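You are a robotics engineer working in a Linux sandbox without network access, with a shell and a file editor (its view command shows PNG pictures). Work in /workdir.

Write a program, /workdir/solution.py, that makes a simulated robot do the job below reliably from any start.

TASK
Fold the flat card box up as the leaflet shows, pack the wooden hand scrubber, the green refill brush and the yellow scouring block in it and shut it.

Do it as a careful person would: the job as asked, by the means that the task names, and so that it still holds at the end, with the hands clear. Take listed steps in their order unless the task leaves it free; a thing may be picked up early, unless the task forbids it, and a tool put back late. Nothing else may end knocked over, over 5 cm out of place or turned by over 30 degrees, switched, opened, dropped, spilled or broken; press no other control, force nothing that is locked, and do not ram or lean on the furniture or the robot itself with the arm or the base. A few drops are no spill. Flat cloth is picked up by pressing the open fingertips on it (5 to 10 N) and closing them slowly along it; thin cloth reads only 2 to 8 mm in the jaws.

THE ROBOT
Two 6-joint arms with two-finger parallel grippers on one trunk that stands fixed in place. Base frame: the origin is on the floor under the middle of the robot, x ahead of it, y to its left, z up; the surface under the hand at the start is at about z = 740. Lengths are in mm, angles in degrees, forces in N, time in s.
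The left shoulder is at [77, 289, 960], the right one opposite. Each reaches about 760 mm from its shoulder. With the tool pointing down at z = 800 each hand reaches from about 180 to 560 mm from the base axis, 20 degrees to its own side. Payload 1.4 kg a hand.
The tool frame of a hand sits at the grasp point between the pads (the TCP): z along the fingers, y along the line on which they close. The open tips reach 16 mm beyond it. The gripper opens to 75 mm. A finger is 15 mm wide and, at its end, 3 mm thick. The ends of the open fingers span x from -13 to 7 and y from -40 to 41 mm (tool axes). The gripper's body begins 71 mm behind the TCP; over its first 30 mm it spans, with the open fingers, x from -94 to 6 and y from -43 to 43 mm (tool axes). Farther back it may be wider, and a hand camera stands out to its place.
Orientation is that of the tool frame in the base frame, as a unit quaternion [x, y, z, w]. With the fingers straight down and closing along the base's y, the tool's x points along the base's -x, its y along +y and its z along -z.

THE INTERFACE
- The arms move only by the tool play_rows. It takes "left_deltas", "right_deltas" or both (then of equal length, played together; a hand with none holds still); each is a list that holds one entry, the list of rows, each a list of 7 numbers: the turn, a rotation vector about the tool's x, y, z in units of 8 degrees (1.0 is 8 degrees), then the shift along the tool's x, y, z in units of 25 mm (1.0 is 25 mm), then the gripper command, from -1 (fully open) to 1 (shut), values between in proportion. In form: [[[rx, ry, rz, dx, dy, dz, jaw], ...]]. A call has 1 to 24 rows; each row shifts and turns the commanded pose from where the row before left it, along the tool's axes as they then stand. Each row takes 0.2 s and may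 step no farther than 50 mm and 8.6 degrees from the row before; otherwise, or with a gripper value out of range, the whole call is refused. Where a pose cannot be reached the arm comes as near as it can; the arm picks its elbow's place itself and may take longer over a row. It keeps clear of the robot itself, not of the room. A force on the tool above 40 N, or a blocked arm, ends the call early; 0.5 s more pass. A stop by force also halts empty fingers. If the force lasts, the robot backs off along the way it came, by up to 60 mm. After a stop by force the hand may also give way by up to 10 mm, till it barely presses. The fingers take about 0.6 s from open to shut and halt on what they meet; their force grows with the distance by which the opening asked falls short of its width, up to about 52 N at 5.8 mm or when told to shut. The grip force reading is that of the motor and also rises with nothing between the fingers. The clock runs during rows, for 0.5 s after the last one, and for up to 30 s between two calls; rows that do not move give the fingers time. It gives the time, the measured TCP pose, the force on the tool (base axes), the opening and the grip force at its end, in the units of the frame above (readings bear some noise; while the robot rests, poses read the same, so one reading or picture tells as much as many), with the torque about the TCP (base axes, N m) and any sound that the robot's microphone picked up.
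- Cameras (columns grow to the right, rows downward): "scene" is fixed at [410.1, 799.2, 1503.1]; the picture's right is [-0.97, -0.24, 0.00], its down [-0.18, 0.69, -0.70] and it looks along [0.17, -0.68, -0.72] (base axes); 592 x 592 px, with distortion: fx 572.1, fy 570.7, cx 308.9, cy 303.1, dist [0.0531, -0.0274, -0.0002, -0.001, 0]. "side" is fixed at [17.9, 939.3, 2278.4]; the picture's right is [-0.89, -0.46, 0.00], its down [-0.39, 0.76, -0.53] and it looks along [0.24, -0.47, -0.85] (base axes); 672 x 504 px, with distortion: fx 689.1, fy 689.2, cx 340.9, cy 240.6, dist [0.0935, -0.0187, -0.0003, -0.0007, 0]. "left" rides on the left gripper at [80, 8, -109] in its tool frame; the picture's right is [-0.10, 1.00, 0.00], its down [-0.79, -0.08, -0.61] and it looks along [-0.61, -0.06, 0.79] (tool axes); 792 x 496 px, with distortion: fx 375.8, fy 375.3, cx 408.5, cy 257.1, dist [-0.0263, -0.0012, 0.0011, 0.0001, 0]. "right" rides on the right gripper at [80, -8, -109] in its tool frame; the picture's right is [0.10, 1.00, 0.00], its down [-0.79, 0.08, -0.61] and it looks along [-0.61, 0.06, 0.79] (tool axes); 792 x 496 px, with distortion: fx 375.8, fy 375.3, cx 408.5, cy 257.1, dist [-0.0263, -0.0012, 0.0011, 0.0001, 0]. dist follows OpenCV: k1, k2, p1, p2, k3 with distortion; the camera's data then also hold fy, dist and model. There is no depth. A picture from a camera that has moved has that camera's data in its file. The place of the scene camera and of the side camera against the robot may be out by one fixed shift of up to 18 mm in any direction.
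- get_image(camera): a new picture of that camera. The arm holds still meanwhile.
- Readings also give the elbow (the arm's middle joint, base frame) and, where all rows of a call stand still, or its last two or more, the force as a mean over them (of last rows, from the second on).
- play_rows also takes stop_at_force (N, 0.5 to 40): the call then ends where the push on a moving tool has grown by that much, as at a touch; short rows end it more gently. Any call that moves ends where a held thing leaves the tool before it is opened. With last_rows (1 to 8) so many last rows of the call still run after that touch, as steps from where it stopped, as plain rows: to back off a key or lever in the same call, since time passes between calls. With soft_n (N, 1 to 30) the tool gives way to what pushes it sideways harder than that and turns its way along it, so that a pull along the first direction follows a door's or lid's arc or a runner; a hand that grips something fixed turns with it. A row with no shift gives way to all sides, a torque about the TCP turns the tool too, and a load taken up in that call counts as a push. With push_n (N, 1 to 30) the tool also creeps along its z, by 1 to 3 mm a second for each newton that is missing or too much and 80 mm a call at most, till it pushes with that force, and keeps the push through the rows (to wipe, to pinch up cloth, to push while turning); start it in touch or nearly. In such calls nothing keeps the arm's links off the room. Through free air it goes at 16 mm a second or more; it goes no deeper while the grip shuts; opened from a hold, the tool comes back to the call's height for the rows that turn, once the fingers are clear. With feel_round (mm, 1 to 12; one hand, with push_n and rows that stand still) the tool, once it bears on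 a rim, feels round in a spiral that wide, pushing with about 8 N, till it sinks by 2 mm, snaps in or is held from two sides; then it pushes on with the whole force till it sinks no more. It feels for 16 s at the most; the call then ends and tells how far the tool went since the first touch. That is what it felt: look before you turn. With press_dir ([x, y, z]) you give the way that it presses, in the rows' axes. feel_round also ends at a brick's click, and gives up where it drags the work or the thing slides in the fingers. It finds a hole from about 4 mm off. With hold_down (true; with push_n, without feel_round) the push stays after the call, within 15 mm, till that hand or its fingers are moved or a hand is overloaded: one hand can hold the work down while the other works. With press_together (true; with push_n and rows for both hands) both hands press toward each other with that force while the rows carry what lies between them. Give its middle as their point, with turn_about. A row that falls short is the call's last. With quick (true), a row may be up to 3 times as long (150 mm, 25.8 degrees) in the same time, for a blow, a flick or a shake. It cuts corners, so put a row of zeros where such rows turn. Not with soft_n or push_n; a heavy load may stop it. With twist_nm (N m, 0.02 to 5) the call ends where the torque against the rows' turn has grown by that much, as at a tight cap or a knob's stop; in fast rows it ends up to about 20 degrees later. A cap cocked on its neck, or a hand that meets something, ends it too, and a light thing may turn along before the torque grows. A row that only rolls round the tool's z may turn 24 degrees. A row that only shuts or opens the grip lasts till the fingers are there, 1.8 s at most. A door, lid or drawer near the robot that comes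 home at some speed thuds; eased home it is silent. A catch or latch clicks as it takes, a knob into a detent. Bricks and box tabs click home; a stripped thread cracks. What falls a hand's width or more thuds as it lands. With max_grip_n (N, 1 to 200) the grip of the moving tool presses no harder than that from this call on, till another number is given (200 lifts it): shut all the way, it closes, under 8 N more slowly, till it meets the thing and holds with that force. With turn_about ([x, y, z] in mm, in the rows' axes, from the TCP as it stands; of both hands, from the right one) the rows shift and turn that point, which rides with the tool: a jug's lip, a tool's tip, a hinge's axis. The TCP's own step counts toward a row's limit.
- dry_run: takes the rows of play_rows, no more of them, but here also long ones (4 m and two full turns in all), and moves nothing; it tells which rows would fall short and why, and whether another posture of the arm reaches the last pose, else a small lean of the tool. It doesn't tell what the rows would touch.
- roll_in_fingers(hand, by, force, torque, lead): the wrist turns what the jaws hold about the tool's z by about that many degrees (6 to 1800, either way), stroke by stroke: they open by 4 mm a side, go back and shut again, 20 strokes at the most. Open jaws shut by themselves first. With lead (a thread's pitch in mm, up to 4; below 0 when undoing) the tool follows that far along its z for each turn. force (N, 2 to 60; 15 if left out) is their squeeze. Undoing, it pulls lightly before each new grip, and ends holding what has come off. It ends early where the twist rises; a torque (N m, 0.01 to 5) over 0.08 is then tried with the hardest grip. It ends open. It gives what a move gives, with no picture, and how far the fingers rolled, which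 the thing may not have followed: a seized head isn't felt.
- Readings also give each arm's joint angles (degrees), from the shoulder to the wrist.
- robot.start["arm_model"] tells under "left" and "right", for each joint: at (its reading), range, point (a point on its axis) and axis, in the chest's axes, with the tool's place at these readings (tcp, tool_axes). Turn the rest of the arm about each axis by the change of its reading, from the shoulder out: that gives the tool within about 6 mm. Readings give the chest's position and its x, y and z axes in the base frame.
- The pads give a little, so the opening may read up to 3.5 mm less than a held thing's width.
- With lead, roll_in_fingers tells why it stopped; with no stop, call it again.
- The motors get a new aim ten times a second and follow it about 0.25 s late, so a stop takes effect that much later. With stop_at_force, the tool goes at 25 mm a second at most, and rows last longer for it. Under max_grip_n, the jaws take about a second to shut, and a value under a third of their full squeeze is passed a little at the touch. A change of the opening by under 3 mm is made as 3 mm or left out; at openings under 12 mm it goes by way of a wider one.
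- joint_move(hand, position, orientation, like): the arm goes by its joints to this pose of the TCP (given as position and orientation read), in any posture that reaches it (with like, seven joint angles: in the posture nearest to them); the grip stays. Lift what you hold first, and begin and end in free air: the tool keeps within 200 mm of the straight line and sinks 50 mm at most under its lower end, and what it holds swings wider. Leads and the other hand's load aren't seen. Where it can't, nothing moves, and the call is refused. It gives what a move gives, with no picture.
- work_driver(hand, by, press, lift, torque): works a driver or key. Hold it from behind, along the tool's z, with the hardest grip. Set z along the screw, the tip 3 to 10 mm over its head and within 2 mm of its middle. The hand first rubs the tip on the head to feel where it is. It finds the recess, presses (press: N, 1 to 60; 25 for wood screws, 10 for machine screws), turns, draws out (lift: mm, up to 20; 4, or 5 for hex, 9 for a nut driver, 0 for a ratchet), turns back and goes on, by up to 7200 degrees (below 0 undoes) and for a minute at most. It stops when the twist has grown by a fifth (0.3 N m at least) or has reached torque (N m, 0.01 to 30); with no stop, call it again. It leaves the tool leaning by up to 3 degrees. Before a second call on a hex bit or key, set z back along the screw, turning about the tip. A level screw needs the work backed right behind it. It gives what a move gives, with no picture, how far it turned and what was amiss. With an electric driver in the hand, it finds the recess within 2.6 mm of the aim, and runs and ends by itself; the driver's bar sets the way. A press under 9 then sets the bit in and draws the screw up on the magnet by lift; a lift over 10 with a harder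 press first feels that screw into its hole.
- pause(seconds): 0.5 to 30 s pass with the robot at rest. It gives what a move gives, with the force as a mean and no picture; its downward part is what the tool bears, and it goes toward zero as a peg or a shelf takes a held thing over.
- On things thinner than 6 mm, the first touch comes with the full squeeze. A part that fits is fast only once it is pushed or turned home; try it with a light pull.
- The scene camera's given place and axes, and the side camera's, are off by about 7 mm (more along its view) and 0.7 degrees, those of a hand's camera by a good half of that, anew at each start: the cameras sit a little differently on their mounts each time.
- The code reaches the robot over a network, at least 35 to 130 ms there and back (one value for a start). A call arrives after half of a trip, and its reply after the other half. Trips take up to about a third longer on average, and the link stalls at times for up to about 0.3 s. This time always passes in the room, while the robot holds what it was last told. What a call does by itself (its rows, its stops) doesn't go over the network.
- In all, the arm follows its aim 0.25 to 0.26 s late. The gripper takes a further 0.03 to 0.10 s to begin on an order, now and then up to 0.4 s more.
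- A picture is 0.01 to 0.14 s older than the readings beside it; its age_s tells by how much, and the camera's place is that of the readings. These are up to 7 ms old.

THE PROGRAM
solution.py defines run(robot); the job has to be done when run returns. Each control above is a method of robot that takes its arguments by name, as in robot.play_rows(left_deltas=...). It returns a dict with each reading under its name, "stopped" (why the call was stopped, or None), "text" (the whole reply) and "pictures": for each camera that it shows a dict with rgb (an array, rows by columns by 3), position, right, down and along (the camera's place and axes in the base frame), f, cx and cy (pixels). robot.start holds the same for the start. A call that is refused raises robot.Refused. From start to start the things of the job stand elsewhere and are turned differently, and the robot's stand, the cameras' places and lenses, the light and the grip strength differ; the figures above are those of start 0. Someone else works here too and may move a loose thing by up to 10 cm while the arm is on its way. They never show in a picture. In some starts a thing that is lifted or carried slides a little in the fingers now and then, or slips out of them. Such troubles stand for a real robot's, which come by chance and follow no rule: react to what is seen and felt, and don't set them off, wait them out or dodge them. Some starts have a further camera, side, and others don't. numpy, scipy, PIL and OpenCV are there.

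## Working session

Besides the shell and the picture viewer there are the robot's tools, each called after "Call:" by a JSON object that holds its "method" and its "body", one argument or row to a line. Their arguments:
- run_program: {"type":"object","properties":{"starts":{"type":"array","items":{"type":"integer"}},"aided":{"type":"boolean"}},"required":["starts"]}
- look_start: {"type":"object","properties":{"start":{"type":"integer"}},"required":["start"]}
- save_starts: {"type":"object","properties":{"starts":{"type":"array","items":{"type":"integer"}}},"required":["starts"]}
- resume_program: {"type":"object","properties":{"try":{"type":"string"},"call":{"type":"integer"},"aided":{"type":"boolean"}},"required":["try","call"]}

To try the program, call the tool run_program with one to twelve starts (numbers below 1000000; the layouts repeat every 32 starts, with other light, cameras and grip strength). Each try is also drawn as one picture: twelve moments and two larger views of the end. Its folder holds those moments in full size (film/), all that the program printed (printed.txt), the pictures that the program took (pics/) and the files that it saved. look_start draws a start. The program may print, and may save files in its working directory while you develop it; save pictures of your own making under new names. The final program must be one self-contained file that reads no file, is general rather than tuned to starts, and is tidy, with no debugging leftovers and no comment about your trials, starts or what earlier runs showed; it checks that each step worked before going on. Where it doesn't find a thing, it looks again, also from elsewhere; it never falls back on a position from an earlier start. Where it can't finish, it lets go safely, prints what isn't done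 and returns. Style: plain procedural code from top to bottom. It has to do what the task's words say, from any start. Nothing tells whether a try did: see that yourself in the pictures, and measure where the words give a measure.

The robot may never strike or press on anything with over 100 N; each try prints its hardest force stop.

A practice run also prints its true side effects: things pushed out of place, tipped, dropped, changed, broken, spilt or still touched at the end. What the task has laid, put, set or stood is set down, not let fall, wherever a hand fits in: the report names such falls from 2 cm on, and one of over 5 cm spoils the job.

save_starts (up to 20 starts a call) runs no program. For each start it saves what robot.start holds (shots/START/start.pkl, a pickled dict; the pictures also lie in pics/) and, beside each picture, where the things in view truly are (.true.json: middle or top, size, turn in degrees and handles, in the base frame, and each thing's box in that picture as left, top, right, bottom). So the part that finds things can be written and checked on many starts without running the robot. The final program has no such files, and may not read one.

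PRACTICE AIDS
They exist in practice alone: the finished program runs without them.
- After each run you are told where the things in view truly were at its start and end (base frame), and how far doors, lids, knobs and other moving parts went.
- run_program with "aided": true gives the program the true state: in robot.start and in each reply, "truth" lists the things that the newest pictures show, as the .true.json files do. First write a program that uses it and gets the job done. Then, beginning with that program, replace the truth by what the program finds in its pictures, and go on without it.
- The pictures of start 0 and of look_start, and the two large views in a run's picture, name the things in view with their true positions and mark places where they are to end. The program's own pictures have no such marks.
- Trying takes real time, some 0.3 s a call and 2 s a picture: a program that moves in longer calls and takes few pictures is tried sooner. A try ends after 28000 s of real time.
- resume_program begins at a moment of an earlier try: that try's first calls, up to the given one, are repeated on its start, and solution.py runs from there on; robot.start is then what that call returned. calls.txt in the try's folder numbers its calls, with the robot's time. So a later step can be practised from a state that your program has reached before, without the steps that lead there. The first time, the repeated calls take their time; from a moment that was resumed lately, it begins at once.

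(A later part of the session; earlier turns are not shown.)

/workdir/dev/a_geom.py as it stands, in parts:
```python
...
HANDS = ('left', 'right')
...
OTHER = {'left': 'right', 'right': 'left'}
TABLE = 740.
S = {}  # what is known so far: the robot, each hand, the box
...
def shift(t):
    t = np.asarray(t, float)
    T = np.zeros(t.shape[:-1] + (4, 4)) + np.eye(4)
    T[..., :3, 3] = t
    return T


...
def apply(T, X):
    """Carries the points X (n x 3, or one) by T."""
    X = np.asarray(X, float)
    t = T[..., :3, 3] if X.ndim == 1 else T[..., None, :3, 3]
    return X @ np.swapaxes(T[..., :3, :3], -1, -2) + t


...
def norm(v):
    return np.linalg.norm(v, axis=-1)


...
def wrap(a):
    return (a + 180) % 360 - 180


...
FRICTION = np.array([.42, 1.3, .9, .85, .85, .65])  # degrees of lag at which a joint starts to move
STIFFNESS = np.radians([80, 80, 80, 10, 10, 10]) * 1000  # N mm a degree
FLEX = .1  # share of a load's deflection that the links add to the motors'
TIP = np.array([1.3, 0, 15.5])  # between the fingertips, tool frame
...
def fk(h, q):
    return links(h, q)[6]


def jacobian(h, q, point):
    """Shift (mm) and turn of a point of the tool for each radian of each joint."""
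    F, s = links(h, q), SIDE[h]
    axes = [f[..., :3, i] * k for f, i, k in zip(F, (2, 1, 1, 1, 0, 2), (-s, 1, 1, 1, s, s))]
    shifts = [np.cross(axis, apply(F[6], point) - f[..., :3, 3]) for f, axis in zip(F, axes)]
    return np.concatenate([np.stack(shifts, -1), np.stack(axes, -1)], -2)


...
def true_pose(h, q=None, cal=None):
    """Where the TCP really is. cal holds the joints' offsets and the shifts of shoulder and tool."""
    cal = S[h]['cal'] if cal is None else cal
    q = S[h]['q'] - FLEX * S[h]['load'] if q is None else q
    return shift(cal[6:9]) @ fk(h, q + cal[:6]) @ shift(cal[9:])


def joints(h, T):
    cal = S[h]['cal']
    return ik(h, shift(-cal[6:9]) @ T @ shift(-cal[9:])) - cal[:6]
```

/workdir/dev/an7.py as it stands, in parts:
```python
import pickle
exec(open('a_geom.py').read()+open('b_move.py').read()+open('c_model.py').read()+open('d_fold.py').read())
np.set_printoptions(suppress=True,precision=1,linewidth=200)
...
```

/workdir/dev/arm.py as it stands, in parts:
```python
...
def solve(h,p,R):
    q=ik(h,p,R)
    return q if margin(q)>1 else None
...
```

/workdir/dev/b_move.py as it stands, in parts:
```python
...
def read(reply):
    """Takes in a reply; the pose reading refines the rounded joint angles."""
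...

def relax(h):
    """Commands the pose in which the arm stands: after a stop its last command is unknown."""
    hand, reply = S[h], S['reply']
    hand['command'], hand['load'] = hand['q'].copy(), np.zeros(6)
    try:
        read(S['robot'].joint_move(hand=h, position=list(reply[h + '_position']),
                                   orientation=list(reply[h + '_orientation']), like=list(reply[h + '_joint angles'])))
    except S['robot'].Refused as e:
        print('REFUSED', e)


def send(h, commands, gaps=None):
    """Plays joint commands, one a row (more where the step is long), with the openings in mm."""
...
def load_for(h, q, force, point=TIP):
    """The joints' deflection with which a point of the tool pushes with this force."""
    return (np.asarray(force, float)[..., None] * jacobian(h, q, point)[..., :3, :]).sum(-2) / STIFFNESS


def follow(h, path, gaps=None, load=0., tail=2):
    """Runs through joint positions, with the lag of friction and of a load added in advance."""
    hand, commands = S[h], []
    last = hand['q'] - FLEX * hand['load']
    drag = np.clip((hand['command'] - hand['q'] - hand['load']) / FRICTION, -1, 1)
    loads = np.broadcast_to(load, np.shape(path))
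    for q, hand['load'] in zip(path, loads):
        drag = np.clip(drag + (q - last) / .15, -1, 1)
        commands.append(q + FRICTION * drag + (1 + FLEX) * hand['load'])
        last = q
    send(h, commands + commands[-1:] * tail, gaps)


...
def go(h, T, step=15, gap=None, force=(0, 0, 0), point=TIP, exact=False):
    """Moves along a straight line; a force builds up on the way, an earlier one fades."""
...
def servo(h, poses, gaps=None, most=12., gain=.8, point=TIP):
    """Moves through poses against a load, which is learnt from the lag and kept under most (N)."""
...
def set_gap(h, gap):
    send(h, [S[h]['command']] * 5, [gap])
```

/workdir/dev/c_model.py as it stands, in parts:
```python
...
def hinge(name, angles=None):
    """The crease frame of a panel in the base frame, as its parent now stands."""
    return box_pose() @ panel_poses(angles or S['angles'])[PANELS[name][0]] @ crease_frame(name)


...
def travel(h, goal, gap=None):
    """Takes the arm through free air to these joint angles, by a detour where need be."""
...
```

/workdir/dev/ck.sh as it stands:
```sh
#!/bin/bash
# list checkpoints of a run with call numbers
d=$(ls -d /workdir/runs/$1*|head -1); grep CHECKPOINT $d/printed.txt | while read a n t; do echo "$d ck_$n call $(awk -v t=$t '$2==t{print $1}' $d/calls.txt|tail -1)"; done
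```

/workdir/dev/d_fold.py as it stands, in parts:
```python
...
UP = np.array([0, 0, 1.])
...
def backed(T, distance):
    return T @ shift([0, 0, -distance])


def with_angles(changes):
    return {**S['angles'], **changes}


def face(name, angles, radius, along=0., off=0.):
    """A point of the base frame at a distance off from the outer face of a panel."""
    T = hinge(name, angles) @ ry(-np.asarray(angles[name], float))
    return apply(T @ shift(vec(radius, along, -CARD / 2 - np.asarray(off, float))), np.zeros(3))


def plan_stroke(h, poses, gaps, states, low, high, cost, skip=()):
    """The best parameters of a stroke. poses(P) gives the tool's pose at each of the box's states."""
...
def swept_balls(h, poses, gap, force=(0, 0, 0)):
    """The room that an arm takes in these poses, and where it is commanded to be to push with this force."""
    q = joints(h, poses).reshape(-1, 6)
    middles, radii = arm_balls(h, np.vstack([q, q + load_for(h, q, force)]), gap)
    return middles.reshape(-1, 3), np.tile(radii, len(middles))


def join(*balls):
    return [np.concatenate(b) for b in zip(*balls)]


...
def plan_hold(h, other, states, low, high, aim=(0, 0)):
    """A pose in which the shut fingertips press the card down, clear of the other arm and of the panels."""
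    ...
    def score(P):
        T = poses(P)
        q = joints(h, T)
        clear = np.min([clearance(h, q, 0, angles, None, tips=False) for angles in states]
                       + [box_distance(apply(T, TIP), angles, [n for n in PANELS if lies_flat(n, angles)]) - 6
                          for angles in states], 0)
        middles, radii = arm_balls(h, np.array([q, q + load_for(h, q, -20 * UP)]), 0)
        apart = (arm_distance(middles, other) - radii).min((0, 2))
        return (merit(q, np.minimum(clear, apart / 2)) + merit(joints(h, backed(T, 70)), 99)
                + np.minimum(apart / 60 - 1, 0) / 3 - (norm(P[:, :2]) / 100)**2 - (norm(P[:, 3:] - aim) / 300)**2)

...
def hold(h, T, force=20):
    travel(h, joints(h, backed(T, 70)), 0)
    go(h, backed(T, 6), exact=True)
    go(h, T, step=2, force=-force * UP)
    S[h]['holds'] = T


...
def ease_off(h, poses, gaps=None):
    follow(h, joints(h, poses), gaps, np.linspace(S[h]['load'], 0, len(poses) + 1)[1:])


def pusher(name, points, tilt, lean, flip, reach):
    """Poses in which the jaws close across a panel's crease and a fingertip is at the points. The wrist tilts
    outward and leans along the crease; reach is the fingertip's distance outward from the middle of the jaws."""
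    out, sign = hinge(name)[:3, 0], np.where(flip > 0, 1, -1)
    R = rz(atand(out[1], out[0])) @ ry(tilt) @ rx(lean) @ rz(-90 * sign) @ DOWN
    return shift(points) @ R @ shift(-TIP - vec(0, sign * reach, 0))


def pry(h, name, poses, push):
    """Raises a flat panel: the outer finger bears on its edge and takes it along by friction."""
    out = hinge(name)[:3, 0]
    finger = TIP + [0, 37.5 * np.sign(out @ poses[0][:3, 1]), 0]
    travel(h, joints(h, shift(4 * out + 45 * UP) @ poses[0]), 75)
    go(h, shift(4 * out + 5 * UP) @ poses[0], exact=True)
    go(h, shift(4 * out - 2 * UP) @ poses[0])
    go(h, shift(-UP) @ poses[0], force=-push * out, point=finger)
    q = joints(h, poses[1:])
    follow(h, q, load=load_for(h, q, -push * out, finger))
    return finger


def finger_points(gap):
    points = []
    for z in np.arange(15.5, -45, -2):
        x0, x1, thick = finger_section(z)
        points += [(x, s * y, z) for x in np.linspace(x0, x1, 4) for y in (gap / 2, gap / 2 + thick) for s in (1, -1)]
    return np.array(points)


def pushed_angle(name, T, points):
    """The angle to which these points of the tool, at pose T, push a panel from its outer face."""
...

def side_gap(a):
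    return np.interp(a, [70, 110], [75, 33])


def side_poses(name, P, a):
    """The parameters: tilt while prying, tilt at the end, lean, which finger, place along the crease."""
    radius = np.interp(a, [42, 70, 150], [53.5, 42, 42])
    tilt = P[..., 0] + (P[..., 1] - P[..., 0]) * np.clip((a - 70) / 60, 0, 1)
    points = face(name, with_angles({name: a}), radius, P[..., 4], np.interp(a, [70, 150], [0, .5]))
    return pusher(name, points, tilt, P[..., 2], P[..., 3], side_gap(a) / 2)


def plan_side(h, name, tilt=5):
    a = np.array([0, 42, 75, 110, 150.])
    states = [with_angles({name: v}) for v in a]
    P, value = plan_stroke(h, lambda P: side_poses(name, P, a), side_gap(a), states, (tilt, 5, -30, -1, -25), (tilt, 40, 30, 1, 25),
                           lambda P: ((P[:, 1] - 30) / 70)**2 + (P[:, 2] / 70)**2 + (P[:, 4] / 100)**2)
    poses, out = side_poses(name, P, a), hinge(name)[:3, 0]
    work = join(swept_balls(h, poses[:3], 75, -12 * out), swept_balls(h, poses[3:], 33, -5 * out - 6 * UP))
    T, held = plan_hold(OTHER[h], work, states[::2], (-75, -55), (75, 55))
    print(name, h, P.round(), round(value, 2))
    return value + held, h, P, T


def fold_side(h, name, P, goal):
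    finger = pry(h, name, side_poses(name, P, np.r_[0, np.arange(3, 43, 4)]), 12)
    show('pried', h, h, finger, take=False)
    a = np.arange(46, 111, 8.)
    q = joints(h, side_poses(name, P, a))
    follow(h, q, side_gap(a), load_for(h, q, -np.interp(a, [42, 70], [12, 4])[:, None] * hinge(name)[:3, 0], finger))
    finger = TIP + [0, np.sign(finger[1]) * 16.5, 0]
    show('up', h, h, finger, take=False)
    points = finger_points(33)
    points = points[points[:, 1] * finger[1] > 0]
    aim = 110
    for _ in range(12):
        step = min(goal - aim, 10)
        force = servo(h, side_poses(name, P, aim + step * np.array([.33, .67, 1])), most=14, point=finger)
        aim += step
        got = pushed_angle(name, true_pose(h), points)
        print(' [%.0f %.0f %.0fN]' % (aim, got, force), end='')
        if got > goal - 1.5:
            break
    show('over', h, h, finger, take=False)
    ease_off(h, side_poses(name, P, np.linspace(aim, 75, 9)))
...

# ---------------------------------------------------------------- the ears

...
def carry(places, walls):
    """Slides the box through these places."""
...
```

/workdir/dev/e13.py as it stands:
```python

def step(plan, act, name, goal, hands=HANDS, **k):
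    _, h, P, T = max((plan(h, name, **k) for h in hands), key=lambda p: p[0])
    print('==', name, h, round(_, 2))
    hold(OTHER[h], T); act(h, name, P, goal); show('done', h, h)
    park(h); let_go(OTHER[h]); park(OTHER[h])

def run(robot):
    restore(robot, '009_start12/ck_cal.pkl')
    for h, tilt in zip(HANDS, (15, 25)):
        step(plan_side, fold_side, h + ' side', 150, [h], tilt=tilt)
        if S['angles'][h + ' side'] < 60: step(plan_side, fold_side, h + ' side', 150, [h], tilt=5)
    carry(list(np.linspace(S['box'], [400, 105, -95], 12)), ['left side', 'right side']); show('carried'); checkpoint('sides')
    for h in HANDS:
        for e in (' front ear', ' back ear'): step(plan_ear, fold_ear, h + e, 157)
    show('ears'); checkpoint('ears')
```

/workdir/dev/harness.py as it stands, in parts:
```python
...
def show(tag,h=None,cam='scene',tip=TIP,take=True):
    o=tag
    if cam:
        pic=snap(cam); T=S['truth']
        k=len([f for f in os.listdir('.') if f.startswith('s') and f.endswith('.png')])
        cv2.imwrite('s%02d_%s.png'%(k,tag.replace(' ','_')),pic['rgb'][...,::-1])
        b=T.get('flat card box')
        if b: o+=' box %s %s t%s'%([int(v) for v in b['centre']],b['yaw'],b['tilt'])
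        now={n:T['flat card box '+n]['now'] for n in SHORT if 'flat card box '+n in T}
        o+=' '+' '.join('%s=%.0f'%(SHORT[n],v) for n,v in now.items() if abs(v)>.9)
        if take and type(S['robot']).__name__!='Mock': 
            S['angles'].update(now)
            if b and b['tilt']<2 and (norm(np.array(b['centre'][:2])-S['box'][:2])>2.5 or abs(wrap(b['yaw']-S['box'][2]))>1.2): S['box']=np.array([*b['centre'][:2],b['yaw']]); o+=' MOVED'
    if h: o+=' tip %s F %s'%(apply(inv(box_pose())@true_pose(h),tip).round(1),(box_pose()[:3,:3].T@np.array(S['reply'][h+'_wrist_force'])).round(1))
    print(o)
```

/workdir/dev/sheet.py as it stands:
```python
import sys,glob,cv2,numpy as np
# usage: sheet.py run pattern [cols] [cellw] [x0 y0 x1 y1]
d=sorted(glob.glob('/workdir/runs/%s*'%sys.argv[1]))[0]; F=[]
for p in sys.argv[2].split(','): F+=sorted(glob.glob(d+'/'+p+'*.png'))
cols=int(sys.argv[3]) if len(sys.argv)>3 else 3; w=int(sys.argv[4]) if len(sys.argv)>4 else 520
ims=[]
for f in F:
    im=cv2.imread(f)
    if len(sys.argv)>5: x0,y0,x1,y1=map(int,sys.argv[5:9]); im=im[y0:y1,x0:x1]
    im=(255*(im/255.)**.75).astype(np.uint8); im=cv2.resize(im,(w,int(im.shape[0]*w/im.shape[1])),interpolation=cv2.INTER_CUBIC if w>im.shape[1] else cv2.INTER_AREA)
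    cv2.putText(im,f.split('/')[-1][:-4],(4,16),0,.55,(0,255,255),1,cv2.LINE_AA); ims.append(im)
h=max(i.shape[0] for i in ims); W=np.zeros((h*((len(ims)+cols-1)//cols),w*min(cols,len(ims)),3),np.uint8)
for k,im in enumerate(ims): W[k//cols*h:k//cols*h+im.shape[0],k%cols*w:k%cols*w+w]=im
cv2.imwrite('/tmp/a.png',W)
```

View /tmp/a.png

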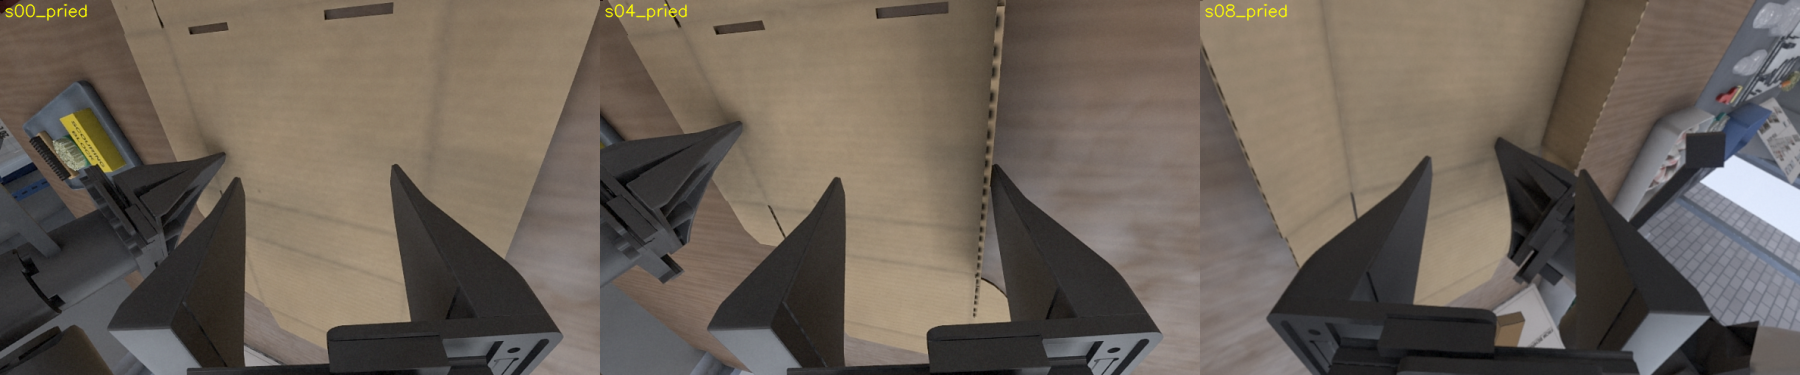

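```bash
cd /workdir/dev
python3 - <<'E'
s=open('b_move.py').read()
s=s.replace("""    last = hand['q'] - FLEX * hand['load']
""","""    last = hand['q'] - FLEX * hand['load']
""")
s=s.replace("""    for q, hand['load'] in zip(path, loads):
        drag = np.clip(drag + (q - last) / .15, -1, 1)
        commands.append(q + FRICTION * drag + (1 + FLEX) * hand['load'])
        last = q
""","""    for q, load in zip(path, loads):
        drag = np.clip(drag + (q - last) / .15 + (load - hand['load']) / FRICTION, -1, 1)
        commands.append(q + FRICTION * drag + (1 + FLEX) * load)
        last, hand['load'] = q, load
""")
open('b_move.py','w').write(s)
s=open('d_fold.py').read()
s=s.replace("""    go(h, T, step=2, force=-force * UP)
""","""    q = joints(h, T)
    load = load_for(h, q, -force * UP)
    felt = np.linalg.solve(jacobian(h, q, TIP).T, STIFFNESS * (load + np.clip(load, -FRICTION, FRICTION)))[:3]
    go(h, T, step=2, force=-force * min(1, 27 / norm(felt)) * UP)
    print('felt', norm(felt).round(), S['reply'][h + '_wrist_force'])
""")
a=s.index('def pry('); b=s.index('def finger_points')
s=s[:a]+'''def pry(h, name, P, radius, along, push, height):
    """Raises a flat panel's edge: the outer finger bears on it and takes it along by friction."""
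    out = hinge(name)[:3, 0]
    a = np.degrees(np.arcsin(np.r_[0, np.arange(3, height, 3.5)] / radius))
    poses = pusher(name, face(name, with_angles({name: a}), radius, along), P[0], P[1], P[2], 37.5)
    finger = TIP + [0, 37.5 * np.sign(out @ poses[0][:3, 1]), 0]
    travel(h, joints(h, shift(5 * out + 45 * UP) @ poses[0]), 75)
    show('hover', h, h, finger)
    poses = pusher(name, face(name, with_angles({name: a}), radius, along), P[0], P[1], P[2], 37.5)
    go(h, shift(5 * out + 5 * UP) @ poses[0], exact=True)
    go(h, shift(5 * out - 2 * UP) @ poses[0])
    go(h, shift(-UP) @ poses[0], force=-push * out, point=finger)
    q = joints(h, poses[1:])
    load = load_for(h, q, -push * out, finger)
    rise = (apply(fk(h, q + load), finger) - apply(fk(h, q), finger))[:, 2]
    q = joints(h, shift(-UP * (np.maximum(rise, 0) * np.linspace(0, 1, len(q)))[:, None]) @ poses[1:])
    follow(h, q, load=load)
    show('pried', h, h, finger, take=False)
    go(h, shift(30 * out) @ poses[-1], step=8)


'''+s[b:]
a=s.index('def side_gap'); b=s.index('# ---------------------------------------------------------------- the ears')
s=s[:a]+'''def side_poses(name, P, a):
    """The parameters: tilt while prying, lean, which finger, place along the crease, tilt while pushing."""
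    points = face(name, with_angles({name: a}), np.interp(a, [-8, 3, 45], [62, 51, 42]), P[..., 3], .5)
    points[..., 2] = np.maximum(points[..., 2], TABLE + 3)
    return pusher(name, points, P[..., 4], P[..., 1], P[..., 2], 17)


def plan_side(h, name):
    a = np.array([0, 40, -8, 90, 150.])
    states = [with_angles({name: max(v, 0)}) for v in a]

    def poses(P):
        edge = face(name, with_angles({name: a[:2]}), 53.5, P[..., 3])
        return np.concatenate([pusher(name, edge, P[..., 0], P[..., 1], P[..., 2], 37.5), side_poses(name, P, a[2:])], -3)

    P, value = plan_stroke(h, poses, (75, 75, 34, 34, 34), states, (6, -30, -1, -25, 25), (16, 30, 1, 25, 45),
                           lambda P: (((P - [8, 0, 0, 0, 38]) / [30, 70, 99, 100, 50])**2).sum(1))
    out = hinge(name)[:3, 0]
    work = join(swept_balls(h, poses(P)[:2], 75, -12 * out), swept_balls(h, poses(P)[3:], 34, -5 * out - 6 * UP))
    T, held = plan_hold(OTHER[h], work, states[::2], (-75, -55), (75, 55))
    print(name, h, P.round(), round(value, 2))
    return value + held, h, P, T


def fold_side(h, name, P, goal):
    pry(h, name, P, 53.5, P[3], 12, 36)
    start = side_poses(name, P, -8.)
    go(h, shift(12 * UP) @ start, gap=34)
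    go(h, start, exact=True)
    finger = TIP + [0, 17 * np.sign(P[2]), 0]
    show('under', h, h, finger, take=False)
    points = finger_points(34)
    points = points[points[:, 1] * finger[1] > 0]
    aim = -8
    for _ in range(15):
        step = min(goal - aim, 20 if aim < 100 else 10)
        force = servo(h, side_poses(name, P, aim + step * np.array([.25, .5, .75, 1])), most=14, point=finger)
        aim += step
        got = pushed_angle(name, true_pose(h), points)
        print(' [%.0f %.0f %.0fN]' % (aim, got, force), end='')
        if got > goal - 2:
            break
    show('over', h, h, finger, take=False)
    ease_off(h, side_poses(name, P, np.linspace(aim, 75, 9)))
    set_gap(h, 60)
    go(h, backed(true_pose(h), 50))
    S['angles'][name] = 85


'''+s[b:]
open('d_fold.py','w').write(s)
s=open('harness.py').read()
s=s.replace(">2.5 or abs(wrap(b['yaw']-S['box'][2]))>1.2)",">1.8 or abs(wrap(b['yaw']-S['box'][2]))>.9)")
open('harness.py','w').write(s)
s=open('e13.py').read()
a=s.index("    for h, tilt"); b=s.index("    carry(")
s=s[:a]+"    for h in HANDS: step(plan_side, fold_side, h + ' side', 150, [h])\n"+s[b:]
s=s.replace("hold(OTHER[h], T); act","hold(OTHER[h], T); show('held', cam=OTHER[h]); act")
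open('e13.py','w').write(s)
E
./mk.sh a_geom.py b_move.py c_model.py d_fold.py harness.py e13.py; python3 mock.py 12 | cut -c1-150 | head -24
```

```text
hold right [14. -3. 40. 53. -8.] -0.05
left side left [ 8.  1.  1.  0. 38.] -0.0
== left side left -0.05
felt 24.0 [-0.5, -0.2, -0.2]
held box [370, 119, 741] -96.0 t0 
hover box [370, 119, 741] -96.0 t0  tip [-155.   -0.   45.] F [ 0.1  0.2 -0.4]
pried box [370, 119, 741] -96.0 t0  tip [-77.9  -1.   36. ] F [ 0.1  0.2 -0.4]
under box [370, 119, 741] -96.0 t0  tip [-157.9    1.     3.3] F [ 0.1  0.2 -0.4]
 [12 14 0N] [32 34 0N] [52 51 0N] [72 71 0N] [92 91 0N] [112 111 0N] [122 121 1N] [132 132 0N] [142 142 0N] [150 150 0N]over box [370, 119, 741] -96.0
done box [370, 119, 741] -96.0 t0  tip [-126.5    0.4   91.5] F [ 0.1  0.2 -0.4]
hold left [-18. -25. -36. -32. -32.] -0.15
right side right [ 8. -1. -1.  0. 38.] -0.0
== right side right -0.15
felt 30.0 [0.2, -0.1, -0.4]
held box [370, 119, 741] -96.0 t0 
hover box [370, 119, 741] -96.0 t0  tip [155.    0.2  45. ] F [ 0.3 -0.5 -0.2]
pried box [370, 119, 741] -96.0 t0  tip [52.5 15.5 31.2] F [ 0.3 -0.5 -0.2]
under box [370, 119, 741] -96.0 t0  tip [157.6   0.2   3. ] F [ 0.3 -0.5 -0.2]
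 [12 14 0N] [32 34 0N] [52 51 0N] [72 72 1N] [92 91 0N] [112 112 0N] [122 122 0N] [132 131 0N] [142 141 0N] [150 150 0N]over box [370, 119, 741] -96.0
done box [370, 119, 741] -96.0 t0  tip [126.7   0.8  91.4] F [ 0.3 -0.5 -0.2]
carry left left side [ 0. -0.  1.] -0.0
gap 0.0
carried box [370, 119, 741] -96.0 t0 
CHECKPOINT sides 0.0
```

Call:
{"method": "resume_program", "body": {
  "try": "009_start12",
  "call": 28,
  "aided": true
}}

```text
start 12: the program crashed; ended at 179 s after 75 calls; force stops 1, the hardest at 41 N; side effects: order box is still touched; order box right side is still touched; picture: runs/024_start12/film.png
truly, at the start (base frame, mm): flat card box middle [370.0, 119.0, 741.0], turned -96.0 degrees; wooden hand scrubber middle [410.0, -338.0, 754.0], turned 14.0 degrees; flat card box inside top [372.0, 119.0, 743.0], turned -96.0 degrees; green refill brush middle [397.0, -254.0, 754.0], turned -170.0 degrees; yellow scouring block middle [379.0, -171.0, 754.0], turned 7.0 degrees; flat card box right front ear middle [255.0, 7.0, 741.0], turned to -0.0 degrees (shut 90.0, open 0.0); flat card box front wall middle [267.0, 130.0, 741.0], turned to -0.0 degrees (shut 90.0, open 0.0); flat card box right side middle [357.0, -3.0, 741.0], turned to 0.0 degrees (shut 90.0, open 0.0); flat card box wall top middle [237.0, 133.0, 741.0], turned to -0.0 degrees (shut 90.0, open 0.0); flat card box inner wall middle [208.0, 136.0, 741.0], turned to -0.0 degrees (shut 90.0, open 0.0); flat card box right back ear middle [459.0, -14.0, 741.0], turned to 0.0 degrees (shut 90.0, open 0.0); grey order tray middle [395.0, -254.0, 746.0], turned 10.0 degrees; flat card box left front ear middle [281.0, 252.0, 741.0], turned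 to -0.0 degrees (shut 90.0, open 0.0); flat card box back wall middle [473.0, 108.0, 741.0], turned to -0.0 degrees (shut 90.0, open 0.0); flat card box left side middle [383.0, 242.0, 741.0], turned to 0.0 degrees (shut 90.0, open 0.0); flat card box left back ear middle [485.0, 231.0, 741.0], turned to 0.0 degrees (shut 90.0, open 0.0)
truly, at the end (base frame, mm): flat card box middle [371.0, 119.0, 741.0], turned -96.0 degrees; wooden hand scrubber middle [410.0, -338.0, 754.0], turned 14.0 degrees; flat card box inside top [373.0, 119.0, 743.0], turned -96.0 degrees; green refill brush middle [397.0, -254.0, 754.0], turned -170.0 degrees; yellow scouring block middle [379.0, -171.0, 754.0], turned 7.0 degrees; flat card box right side middle [358.0, -3.0, 742.0], turned to 0.0 degrees (shut 90.0, open 0.0); flat card box left side middle [381.0, 217.0, 768.0], turned to 86.1 degrees (shut 90.0, open 0.0); flat card box left front ear middle [280.0, 233.0, 768.0], turned to -11.0 degrees (shut 90.0, open 0.0); flat card box front wall middle [268.0, 130.0, 742.0], turned to 0.0 degrees (shut 90.0, open 0.0); flat card box wall top middle [238.0, 133.0, 742.0], turned to -0.0 degrees (shut 90.0, open 0.0); flat card box right back ear middle [460.0, -14.0, 742.0], turned to 0.0 degrees (shut 90.0, open 0.0); flat card box right front ear middle [256.0, 8.0, 742.0], turned to 0.0 degrees (shut 90.0, open 0.0); flat card box inner wall middle [209.0, 136.0, 742.0], turned to -0.0 degrees (shut 90.0, open 0.0); flat card box back wall middle [474.0, 108.0, 742.0], turned to 0.0 degrees (shut 90.0, open 0.0); flat card box left back ear middle [483.0, 212.0, 768.0], turned to -11.0 degrees (shut 90.0, open 0.0); flat card box right lid wing middle [562.0, -14.0, 742.0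], turned to 0.0 degrees (shut 90.0, open 0.0)
truly, parts that move: flat card box right front ear turns from 90 (shut) to 0 (open) degrees: -0 at the start, -0 to -0 on the way, 0 at the end; flat card box front wall turns from 90 (shut) to 0 (open) degrees: -0 at the start, -0 to -0 on the way, 0 at the end; flat card box right side turns from 90 (shut) to 0 (open) degrees: 0 at the start, 0 to 0 on the way, 0 at the end; flat card box wall top turns from 90 (shut) to 0 (open) degrees: -0 at the start, -0 to -0 on the way, -0 at the end; flat card box inner wall turns from 90 (shut) to 0 (open) degrees: -0 at the start, -0 to -0 on the way, -0 at the end; flat card box right back ear turns from 90 (shut) to 0 (open) degrees: 0 at the start, 0 to 0 on the way, 0 at the end; flat card box left front ear turns from 90 (shut) to 0 (open) degrees: -0 at the start, -27.9 to -0 on the way, -11 at the end; flat card box back wall turns from 90 (shut) to 0 (open) degrees: -0 at the start, -0 to -0 on the way, 0 at the end
0.05
felt 24.0 [-0.8, -0.8, 25.8]
held box [370, 119, 741] -96.0 t0  MOVED
hover box [370, 119, 741] -96.0 t0  tip [-153.2   -1.4   41.5] F [ 0.2 -0.3  1.4]
pried box [370, 119, 741] -96.0 t0 LS=50 tip [-132.5    0.6   40.8] F [-9.5 -0.4  1.9]
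under box [370, 119, 741] -96.0 t0 LS=22 tip [-157.8    1.2    3.2] F [-0.8  0.2 -2.3]
 [12 15 1N] [32 33 3N] [52 47 4N] [72 64 5N] [92 91 5N] [112 113 4N] [122 123 4N] [132 132 6N] [142 140 4N] [150 144 7N] [150 146 8N] [150 149 9N]over box [370, 118, 741] -96.0 t0 LS=147 LF=-28 LB=-28 tip [-59.5  -3.5  26.4] F [-4.3 -1.6 10.7]
done box [370, 118, 741] -96.0 t0 LS=86 LF=-11 LB=-11 tip [-129.2   -1.8   88.4] F [ 0.4 -0.3 -1.5]
hold left [-15. -27. -39. -47. -31.] -0.13
right side right [ 8. -1. -1.  0. 38.] -0.0
== right side right -0.13
felt 30.0 [-10.1, 5.0, 35.6]
held box [370, 119, 741] -96.0 t0 LS=86 LF=-11 LB=-11
hover box [370, 119, 741] -96.0 t0 LS=86 LF=-11 LB=-11 tip [153.1  -0.9  43.9] F [ 4.1 -3.3 -0.1]
STOP stopped in row 3 (left hand): the force on the tool passed its limit at 41 N (the readings are from after the stop); the commanded pose is now the measured one []
Traceback (most recent call last):
  File "solution.py", line 782, in run
    for h in HANDS: step(plan_side, fold_side, h + ' side', 150, [h])
                    ~~~~^^^^^^^^^^^^^^^^^^^^^^^^^^^^^^^^^^^^^^^^^^^^^
  File "solution.py", line 777, in step
    hold(OTHER[h], T); show('held', cam=OTHER[h]); act(h, name, P, goal); show('done', h, h)
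                                                   ~~~^^^^^^^^^^^^^^^^^^
  File "solution.py", line 643, in fold_side
    pry(h, name, P, 53.5, P[3], 12, 36)
    ~~~^^^^^^^^^^^^^^^^^^^^^^^^^^^^^^^^
  File "solution.py", line 587, in pry
    go(h, shift(-UP) @ poses[0], force=-push * out, point=finger)
    ~~^^^^^^^^^^^^^^^^^^^^^^^^^^^^^^^^^^^^^^^^^^^^^^^^^^^^^^^^^^^
  File "solution.py", line 269, in go
    follow(h, path, None if gap is None else [gap], load)
    ~~~~~~^^^^^^^^^^^^^^^^^^^^^^^^^^^^^^^^^^^^^^^^^^^^^^^
  File "solution.py", line 244, in follow
    send(h, commands + commands[-1:] * tail, gaps)
    ~~~~^^^^^^^^^^^^^^^^^^^^^^^^^^^^^^^^^^^^^^^^^^
  File "solution.py", line 226, in send
    raise Setback(f'the {h} arm was held up')
<run_path>.Setback: the right arm was held up
```

```bash
cd /workdir/dev; python3 - <<'E'
s=open('d_fold.py').read()
s=s.replace("""    go(h, T, step=2, force=-force * min(1, 27 / norm(felt)) * UP)
    print('felt', norm(felt).round(), S['reply'][h + '_wrist_force'])
""","""    go(h, T, step=2, force=-force * min(1, 24 / norm(felt)) * UP)
    hand, share = S[h], min(1, 24 / norm(S['reply'][h + '_wrist_force']))
    send(h, [hand['q'] + share * (hand['command'] - hand['q'])] * 2)
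    print('felt', norm(felt).round(), round(share, 2), S['reply'][h + '_wrist_force'])
""")
open('d_fold.py','w').write(s)
s=open('b_move.py').read()
s=s.replace("            relax(h)\n","            for arm in HANDS:\n                relax(arm)\n")
open('b_move.py','w').write(s)
E
./mk.sh a_geom.py b_move.py c_model.py d_fold.py harness.py e13.py
```

```text
(no output)
```

Call:
{"method": "resume_program", "body": {
  "try": "009_start12",
  "call": 28,
  "aided": true
}}

```text
start 12: the program ran to its end; ended at 518 s after 266 calls; force stops 0; side effects: none; picture: runs/025_start12/film.png
truly, at the start (base frame, mm): flat card box middle [370.0, 119.0, 741.0], turned -96.0 degrees; wooden hand scrubber middle [410.0, -338.0, 754.0], turned 14.0 degrees; flat card box inside top [372.0, 119.0, 743.0], turned -96.0 degrees; green refill brush middle [397.0, -254.0, 754.0], turned -170.0 degrees; yellow scouring block middle [379.0, -171.0, 754.0], turned 7.0 degrees; flat card box right front ear middle [255.0, 7.0, 741.0], turned to -0.0 degrees (shut 90.0, open 0.0); flat card box front wall middle [267.0, 130.0, 741.0], turned to -0.0 degrees (shut 90.0, open 0.0); flat card box right side middle [357.0, -3.0, 741.0], turned to 0.0 degrees (shut 90.0, open 0.0); flat card box wall top middle [237.0, 133.0, 741.0], turned to -0.0 degrees (shut 90.0, open 0.0); flat card box inner wall middle [208.0, 136.0, 741.0], turned to -0.0 degrees (shut 90.0, open 0.0); flat card box right back ear middle [459.0, -14.0, 741.0], turned to 0.0 degrees (shut 90.0, open 0.0); grey order tray middle [395.0, -254.0, 746.0], turned 10.0 degrees; flat card box left front ear middle [281.0, 252.0, 741.0], turned to -0.0 degrees (shut 90.0, open 0.0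); flat card box back wall middle [473.0, 108.0, 741.0], turned to -0.0 degrees (shut 90.0, open 0.0); flat card box left side middle [383.0, 242.0, 741.0], turned to 0.0 degrees (shut 90.0, open 0.0); flat card box left back ear middle [485.0, 231.0, 741.0], turned to 0.0 degrees (shut 90.0, open 0.0)
truly, at the end (base frame, mm): flat card box middle [401.0, 105.0, 742.0], turned -94.0 degrees; wooden hand scrubber middle [410.0, -338.0, 754.0], turned 14.0 degrees; flat card box inside top [402.0, 105.0, 743.0], turned -94.0 degrees; green refill brush middle [397.0, -254.0, 754.0], turned -170.0 degrees; yellow scouring block middle [379.0, -171.0, 754.0], turned 7.0 degrees; grey order tray middle [395.0, -254.0, 746.0], turned 10.0 degrees; flat card box left front ear middle [305.0, 207.0, 769.0], turned to 11.8 degrees (shut 90.0, open 0.0); flat card box left side middle [407.0, 206.0, 768.0], turned to 79.1 degrees (shut 90.0, open 0.0); tea towel middle [591.0, 582.0, 760.0], its own corners [[704.0, 507.0, 769.0], [704.0, 656.0, 745.0], [490.0, 656.0, 745.0], [482.0, 511.0, 764.0]], 25% lying open; white towel tub middle [593.0, 580.0, 765.0], turned -90.0 degrees; flat card box left back ear middle [481.0, 173.0, 773.0], turned to 85.8 degrees (shut 90.0, open 0.0); flat card box front wall middle [298.0, 111.0, 742.0], turned to 0.0 degrees (shut 90.0, open 0.0); flat card box wall top middle [268.0, 113.0, 742.0], turned to 1.3 degrees (shut 90.0, open 0.0); flat card box inner wall middle [239.0, 115.0, 742.0], turned to 0.1 degrees (shut 90.0, open 0.0)
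truly, parts that move: flat card box right front ear turns from 90 (shut) to 0 (open) degrees: -0 at the start, -0 to -0 on the way, 0 at the end; flat card box front wall turns from 90 (shut) to 0 (open) degrees: -0 at the start, -14.5 to 0.1 on the way, 0 at the end; flat card box right side turns from 90 (shut) to 0 (open) degrees: 0 at the start, 0 to 9.7 on the way, 0 at the end; flat card box wall top turns from 90 (shut) to 0 (open) degrees: -0 at the start, -0 to 11 on the way, 1.3 at the end; flat card box inner wall turns from 90 (shut) to 0 (open) degrees: -0 at the start, -0 to 0.2 on the way, 0.1 at the end; flat card box right back ear turns from 90 (shut) to 0 (open) degrees: 0 at the start, 0 to 3.5 on the way, 0 at the end; flat card box left front ear turns from 90 (shut) to 0 (open) degrees: -0 at the start, -27.9 to 28.2 on the way, 11.8 at the end; flat card box back wall turns from 90 (shut) to 0 (open) degrees: -0 at the start, -0.1 to 3.7 on the way, -0 at the end
51 4N]over box [383, 140, 741] -89.0 t0 LS=86 LF=-12 LB=-12 tip [60.8  0.2 23.9] F [ 3.7 -2.   1.1]
done box [384, 139, 741] -89.0 t0 LS=86 LF=-12 LB=-12 MOVED tip [148.6 -29.2  86.6] F [-2.4  2.5 -1.7]
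carry left left side [ 0. -0.  1.] -0.0
gap 2.0
carried box [398, 108, 742] -95.0 t0 LS=86 LF=-12 LB=-12 MOVED
CHECKPOINT sides 262.4
hold right [21.  8. 72. 70. 20.] -0.11
left front ear left [  34.   -4.   -7. -172.] -0.02
hold left [ -5.   1. 180. -70.  34.] -1.48
left front ear right [  20.   -6.  -30. -178.] -9.77
== left front ear left -0.13
felt 24.0 0.93 [-0.6, -2.7, 24.8]
held box [398, 108, 741] -95.0 t0 LS=86 LB=-12
over box [399, 105, 746] -94.0 t3 LS=117 LF=27 LB=-12 RB=3 FW=-13 WT=10 BW=3 tip [ -90.8 -123.6   23.6] F [  3.1 -21.1  26.7]
done box [399, 105, 741] -94.0 t0 LS=87 LF=12 RB=1 WT=1 MOVED tip [ -80.5 -120.7   74.3] F [ 0.5 -0.2 -2.5]
hold right [   6.   -7. -113.   45.  -36.] -0.05
left back ear left [  32.   -5.    0. -131.] -0.0
hold left [ -11.   -3. -180.  -65.  160.] -1.19
left back ear right [ 20.  -4. -30. 159.] -14.77
== left back ear left -0.05
felt 24.0 0.94 [-0.5, -0.9, 23.9]
held box [399, 106, 741] -94.0 t0 LS=87 LF=12 LB=-12 RB=1 WT=1
over box [399, 106, 741] -94.0 t0 LS=79 LF=12 LB=159 RB=1 WT=1 tip [-74.3  30.3   8.3] F [ 0.4 -1.3 -1.3]
done box [399, 106, 741] -94.0 t0 LS=79 LF=12 LB=86 WT=1 tip [-61.2  98.4  74.2] F [ 0.9 -1.  -2. ]
hold right [ 41.  -0.  98.  70. 122.] -0.51
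right front ear left [ 20. -12.  -7. 155.] -0.72
hold left [-13.  -1.  23. -11.  82.] -0.14
right front ear right [ 24.  -7.  25. 165.] -0.2
== right front ear right -0.34
felt 25.0 0.9 [0.9, 0.4, 25.7]
held box [399, 106, 741] -94.0 t0 LS=79 LF=12 LB=86 RB=1 WT=1
over box [400, 105, 741] -94.0 t0 LS=79 LB=86 RB=1 WT=1 tip [101.9 -31.3   8.1] F [-1.2 -1.1  0.9]
done box [400, 105, 741] -94.0 t0 LS=79 LB=86 RB=1 WT=1 tip [104.4 -98.7  78.8] F [ 0.4  0.8 -3.2]
hold right [  42.  -17.  178.   51. -108.] -0.45
right back ear left [ 20.   8.  17. 159.] -1.75
hold left [ -8. -21. 125. -42. -49.] -0.1
right back ear right [ 20. -10.  17.  90.] -0.66
== right back ear right -0.75
felt 27.0 0.84 [-5.9, 3.2, 25.5]
held box [400, 105, 741] -94.0 t0 LS=79 LF=12 LB=86 RB=1 WT=1
over box [400, 105, 741] -94.0 t0 LS=79 LF=12 LB=86 WT=1 tip [103.2  32.4   5.5] F [-5.6  4.  -1. ]
done box [401, 105, 741] -94.0 t0 LS=79 LF=12 LB=86 WT=1 MOVED tip [106.5  95.6  73.1] F [-1.5 -0.9 -1.6]
ears box [401, 105, 742] -94.0 t0 LS=79 LF=12 LB=86 WT=1
CHECKPOINT ears 517.5
```

```bash
cd /workdir/dev; ./pr.sh 025 "^(==|felt|pried|done|carr|gap|.*over box)" 400 | sed 's/\[.*\]over/over/' | cut -c1-140 | head -22; ./ck.sh 025
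```

```text
== left side left -0.05
felt 24.0 0.94 [-1.0, -2.4, 25.4]
hover box [370, 119, 741] -96.0 t0  tip [-153.5   -1.4   41.8] F [-0.  -0.8  0.6]
pried box [370, 119, 741] -96.0 t0 LS=49 tip [-133.4    1.9   40. ] F [-9.6 -2.   1.9]
 over box [370, 119, 741] -96.0 t0 LS=147 LF=-28 LB=-28 tip [-58.1  -1.1  27.4] F [-4.5  0.9 10.9]
done box [370, 119, 741] -96.0 t0 LS=86 LF=-12 LB=-12 tip [-130.1   -4.5   88.8] F [ 1.3 -0.9 -1.6]
== right side right -0.13
felt 30.0 0.68 [-10.2, 3.8, 27.4]
hover box [370, 119, 741] -96.0 t0 LS=86 LF=-12 LB=-12 tip [152.9  -1.6  42.4] F [ 4.  -3.5  0.2]
pried box [383, 140, 741] -89.0 t0 LS=86 RS=10 LF=-12 LB=-12 tip [128.   25.1   8.1] F [15.9 -0.8  0. ]
 over box [383, 140, 741] -89.0 t0 LS=86 LF=-12 LB=-12 tip [60.8  0.2 23.9] F [ 3.7 -2.   1.1]
done box [384, 139, 741] -89.0 t0 LS=86 LF=-12 LB=-12 MOVED tip [148.6 -29.2  86.6] F [-2.4  2.5 -1.7]
carry left left side [ 0. -0.  1.] -0.0
gap 2.0
carried box [398, 108, 742] -95.0 t0 LS=86 LF=-12 LB=-12 MOVED
== left front ear left -0.13
felt 24.0 0.93 [-0.6, -2.7, 24.8]
over box [399, 105, 746] -94.0 t3 LS=117 LF=27 LB=-12 RB=3 FW=-13 WT=10 BW=3 tip [ -90.8 -123.6   23.6] F [  3.1 -21.1  26.7]
done box [399, 105, 741] -94.0 t0 LS=87 LF=12 RB=1 WT=1 MOVED tip [ -80.5 -120.7   74.3] F [ 0.5 -0.2 -2.5]
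== left back ear left -0.05
felt 24.0 0.94 [-0.5, -0.9, 23.9]
over box [399, 106, 741] -94.0 t0 LS=79 LF=12 LB=159 RB=1 WT=1 tip [-74.3  30.3   8.3] F [ 0.4 -1.3 -1.3]
/workdir/runs/025_start12 ck_sides call 155
/workdir/runs/025_start12 ck_ears call 294
```

```bash
cd /workdir/dev; ls ../runs/025_start12/ | grep png | tr '\n' ' '; python3 sheet.py 025 s13,s14,s15,s17 2 800
```

```text
film.png s00_held.png s01_hover.png s02_pried.png s03_under.png s04_over.png s05_done.png s06_held.png s07_hover.png s08_pried.png s09_under.png s10_over.png s11_done.png s12_carried.png s13_held.png s14_over.png s15_done.png s16_held.png s17_over.png s18_done.png s19_held.png s20_over.png s21_done.png s22_held.png s23_over.png s24_done.png s25_ears.png 
```

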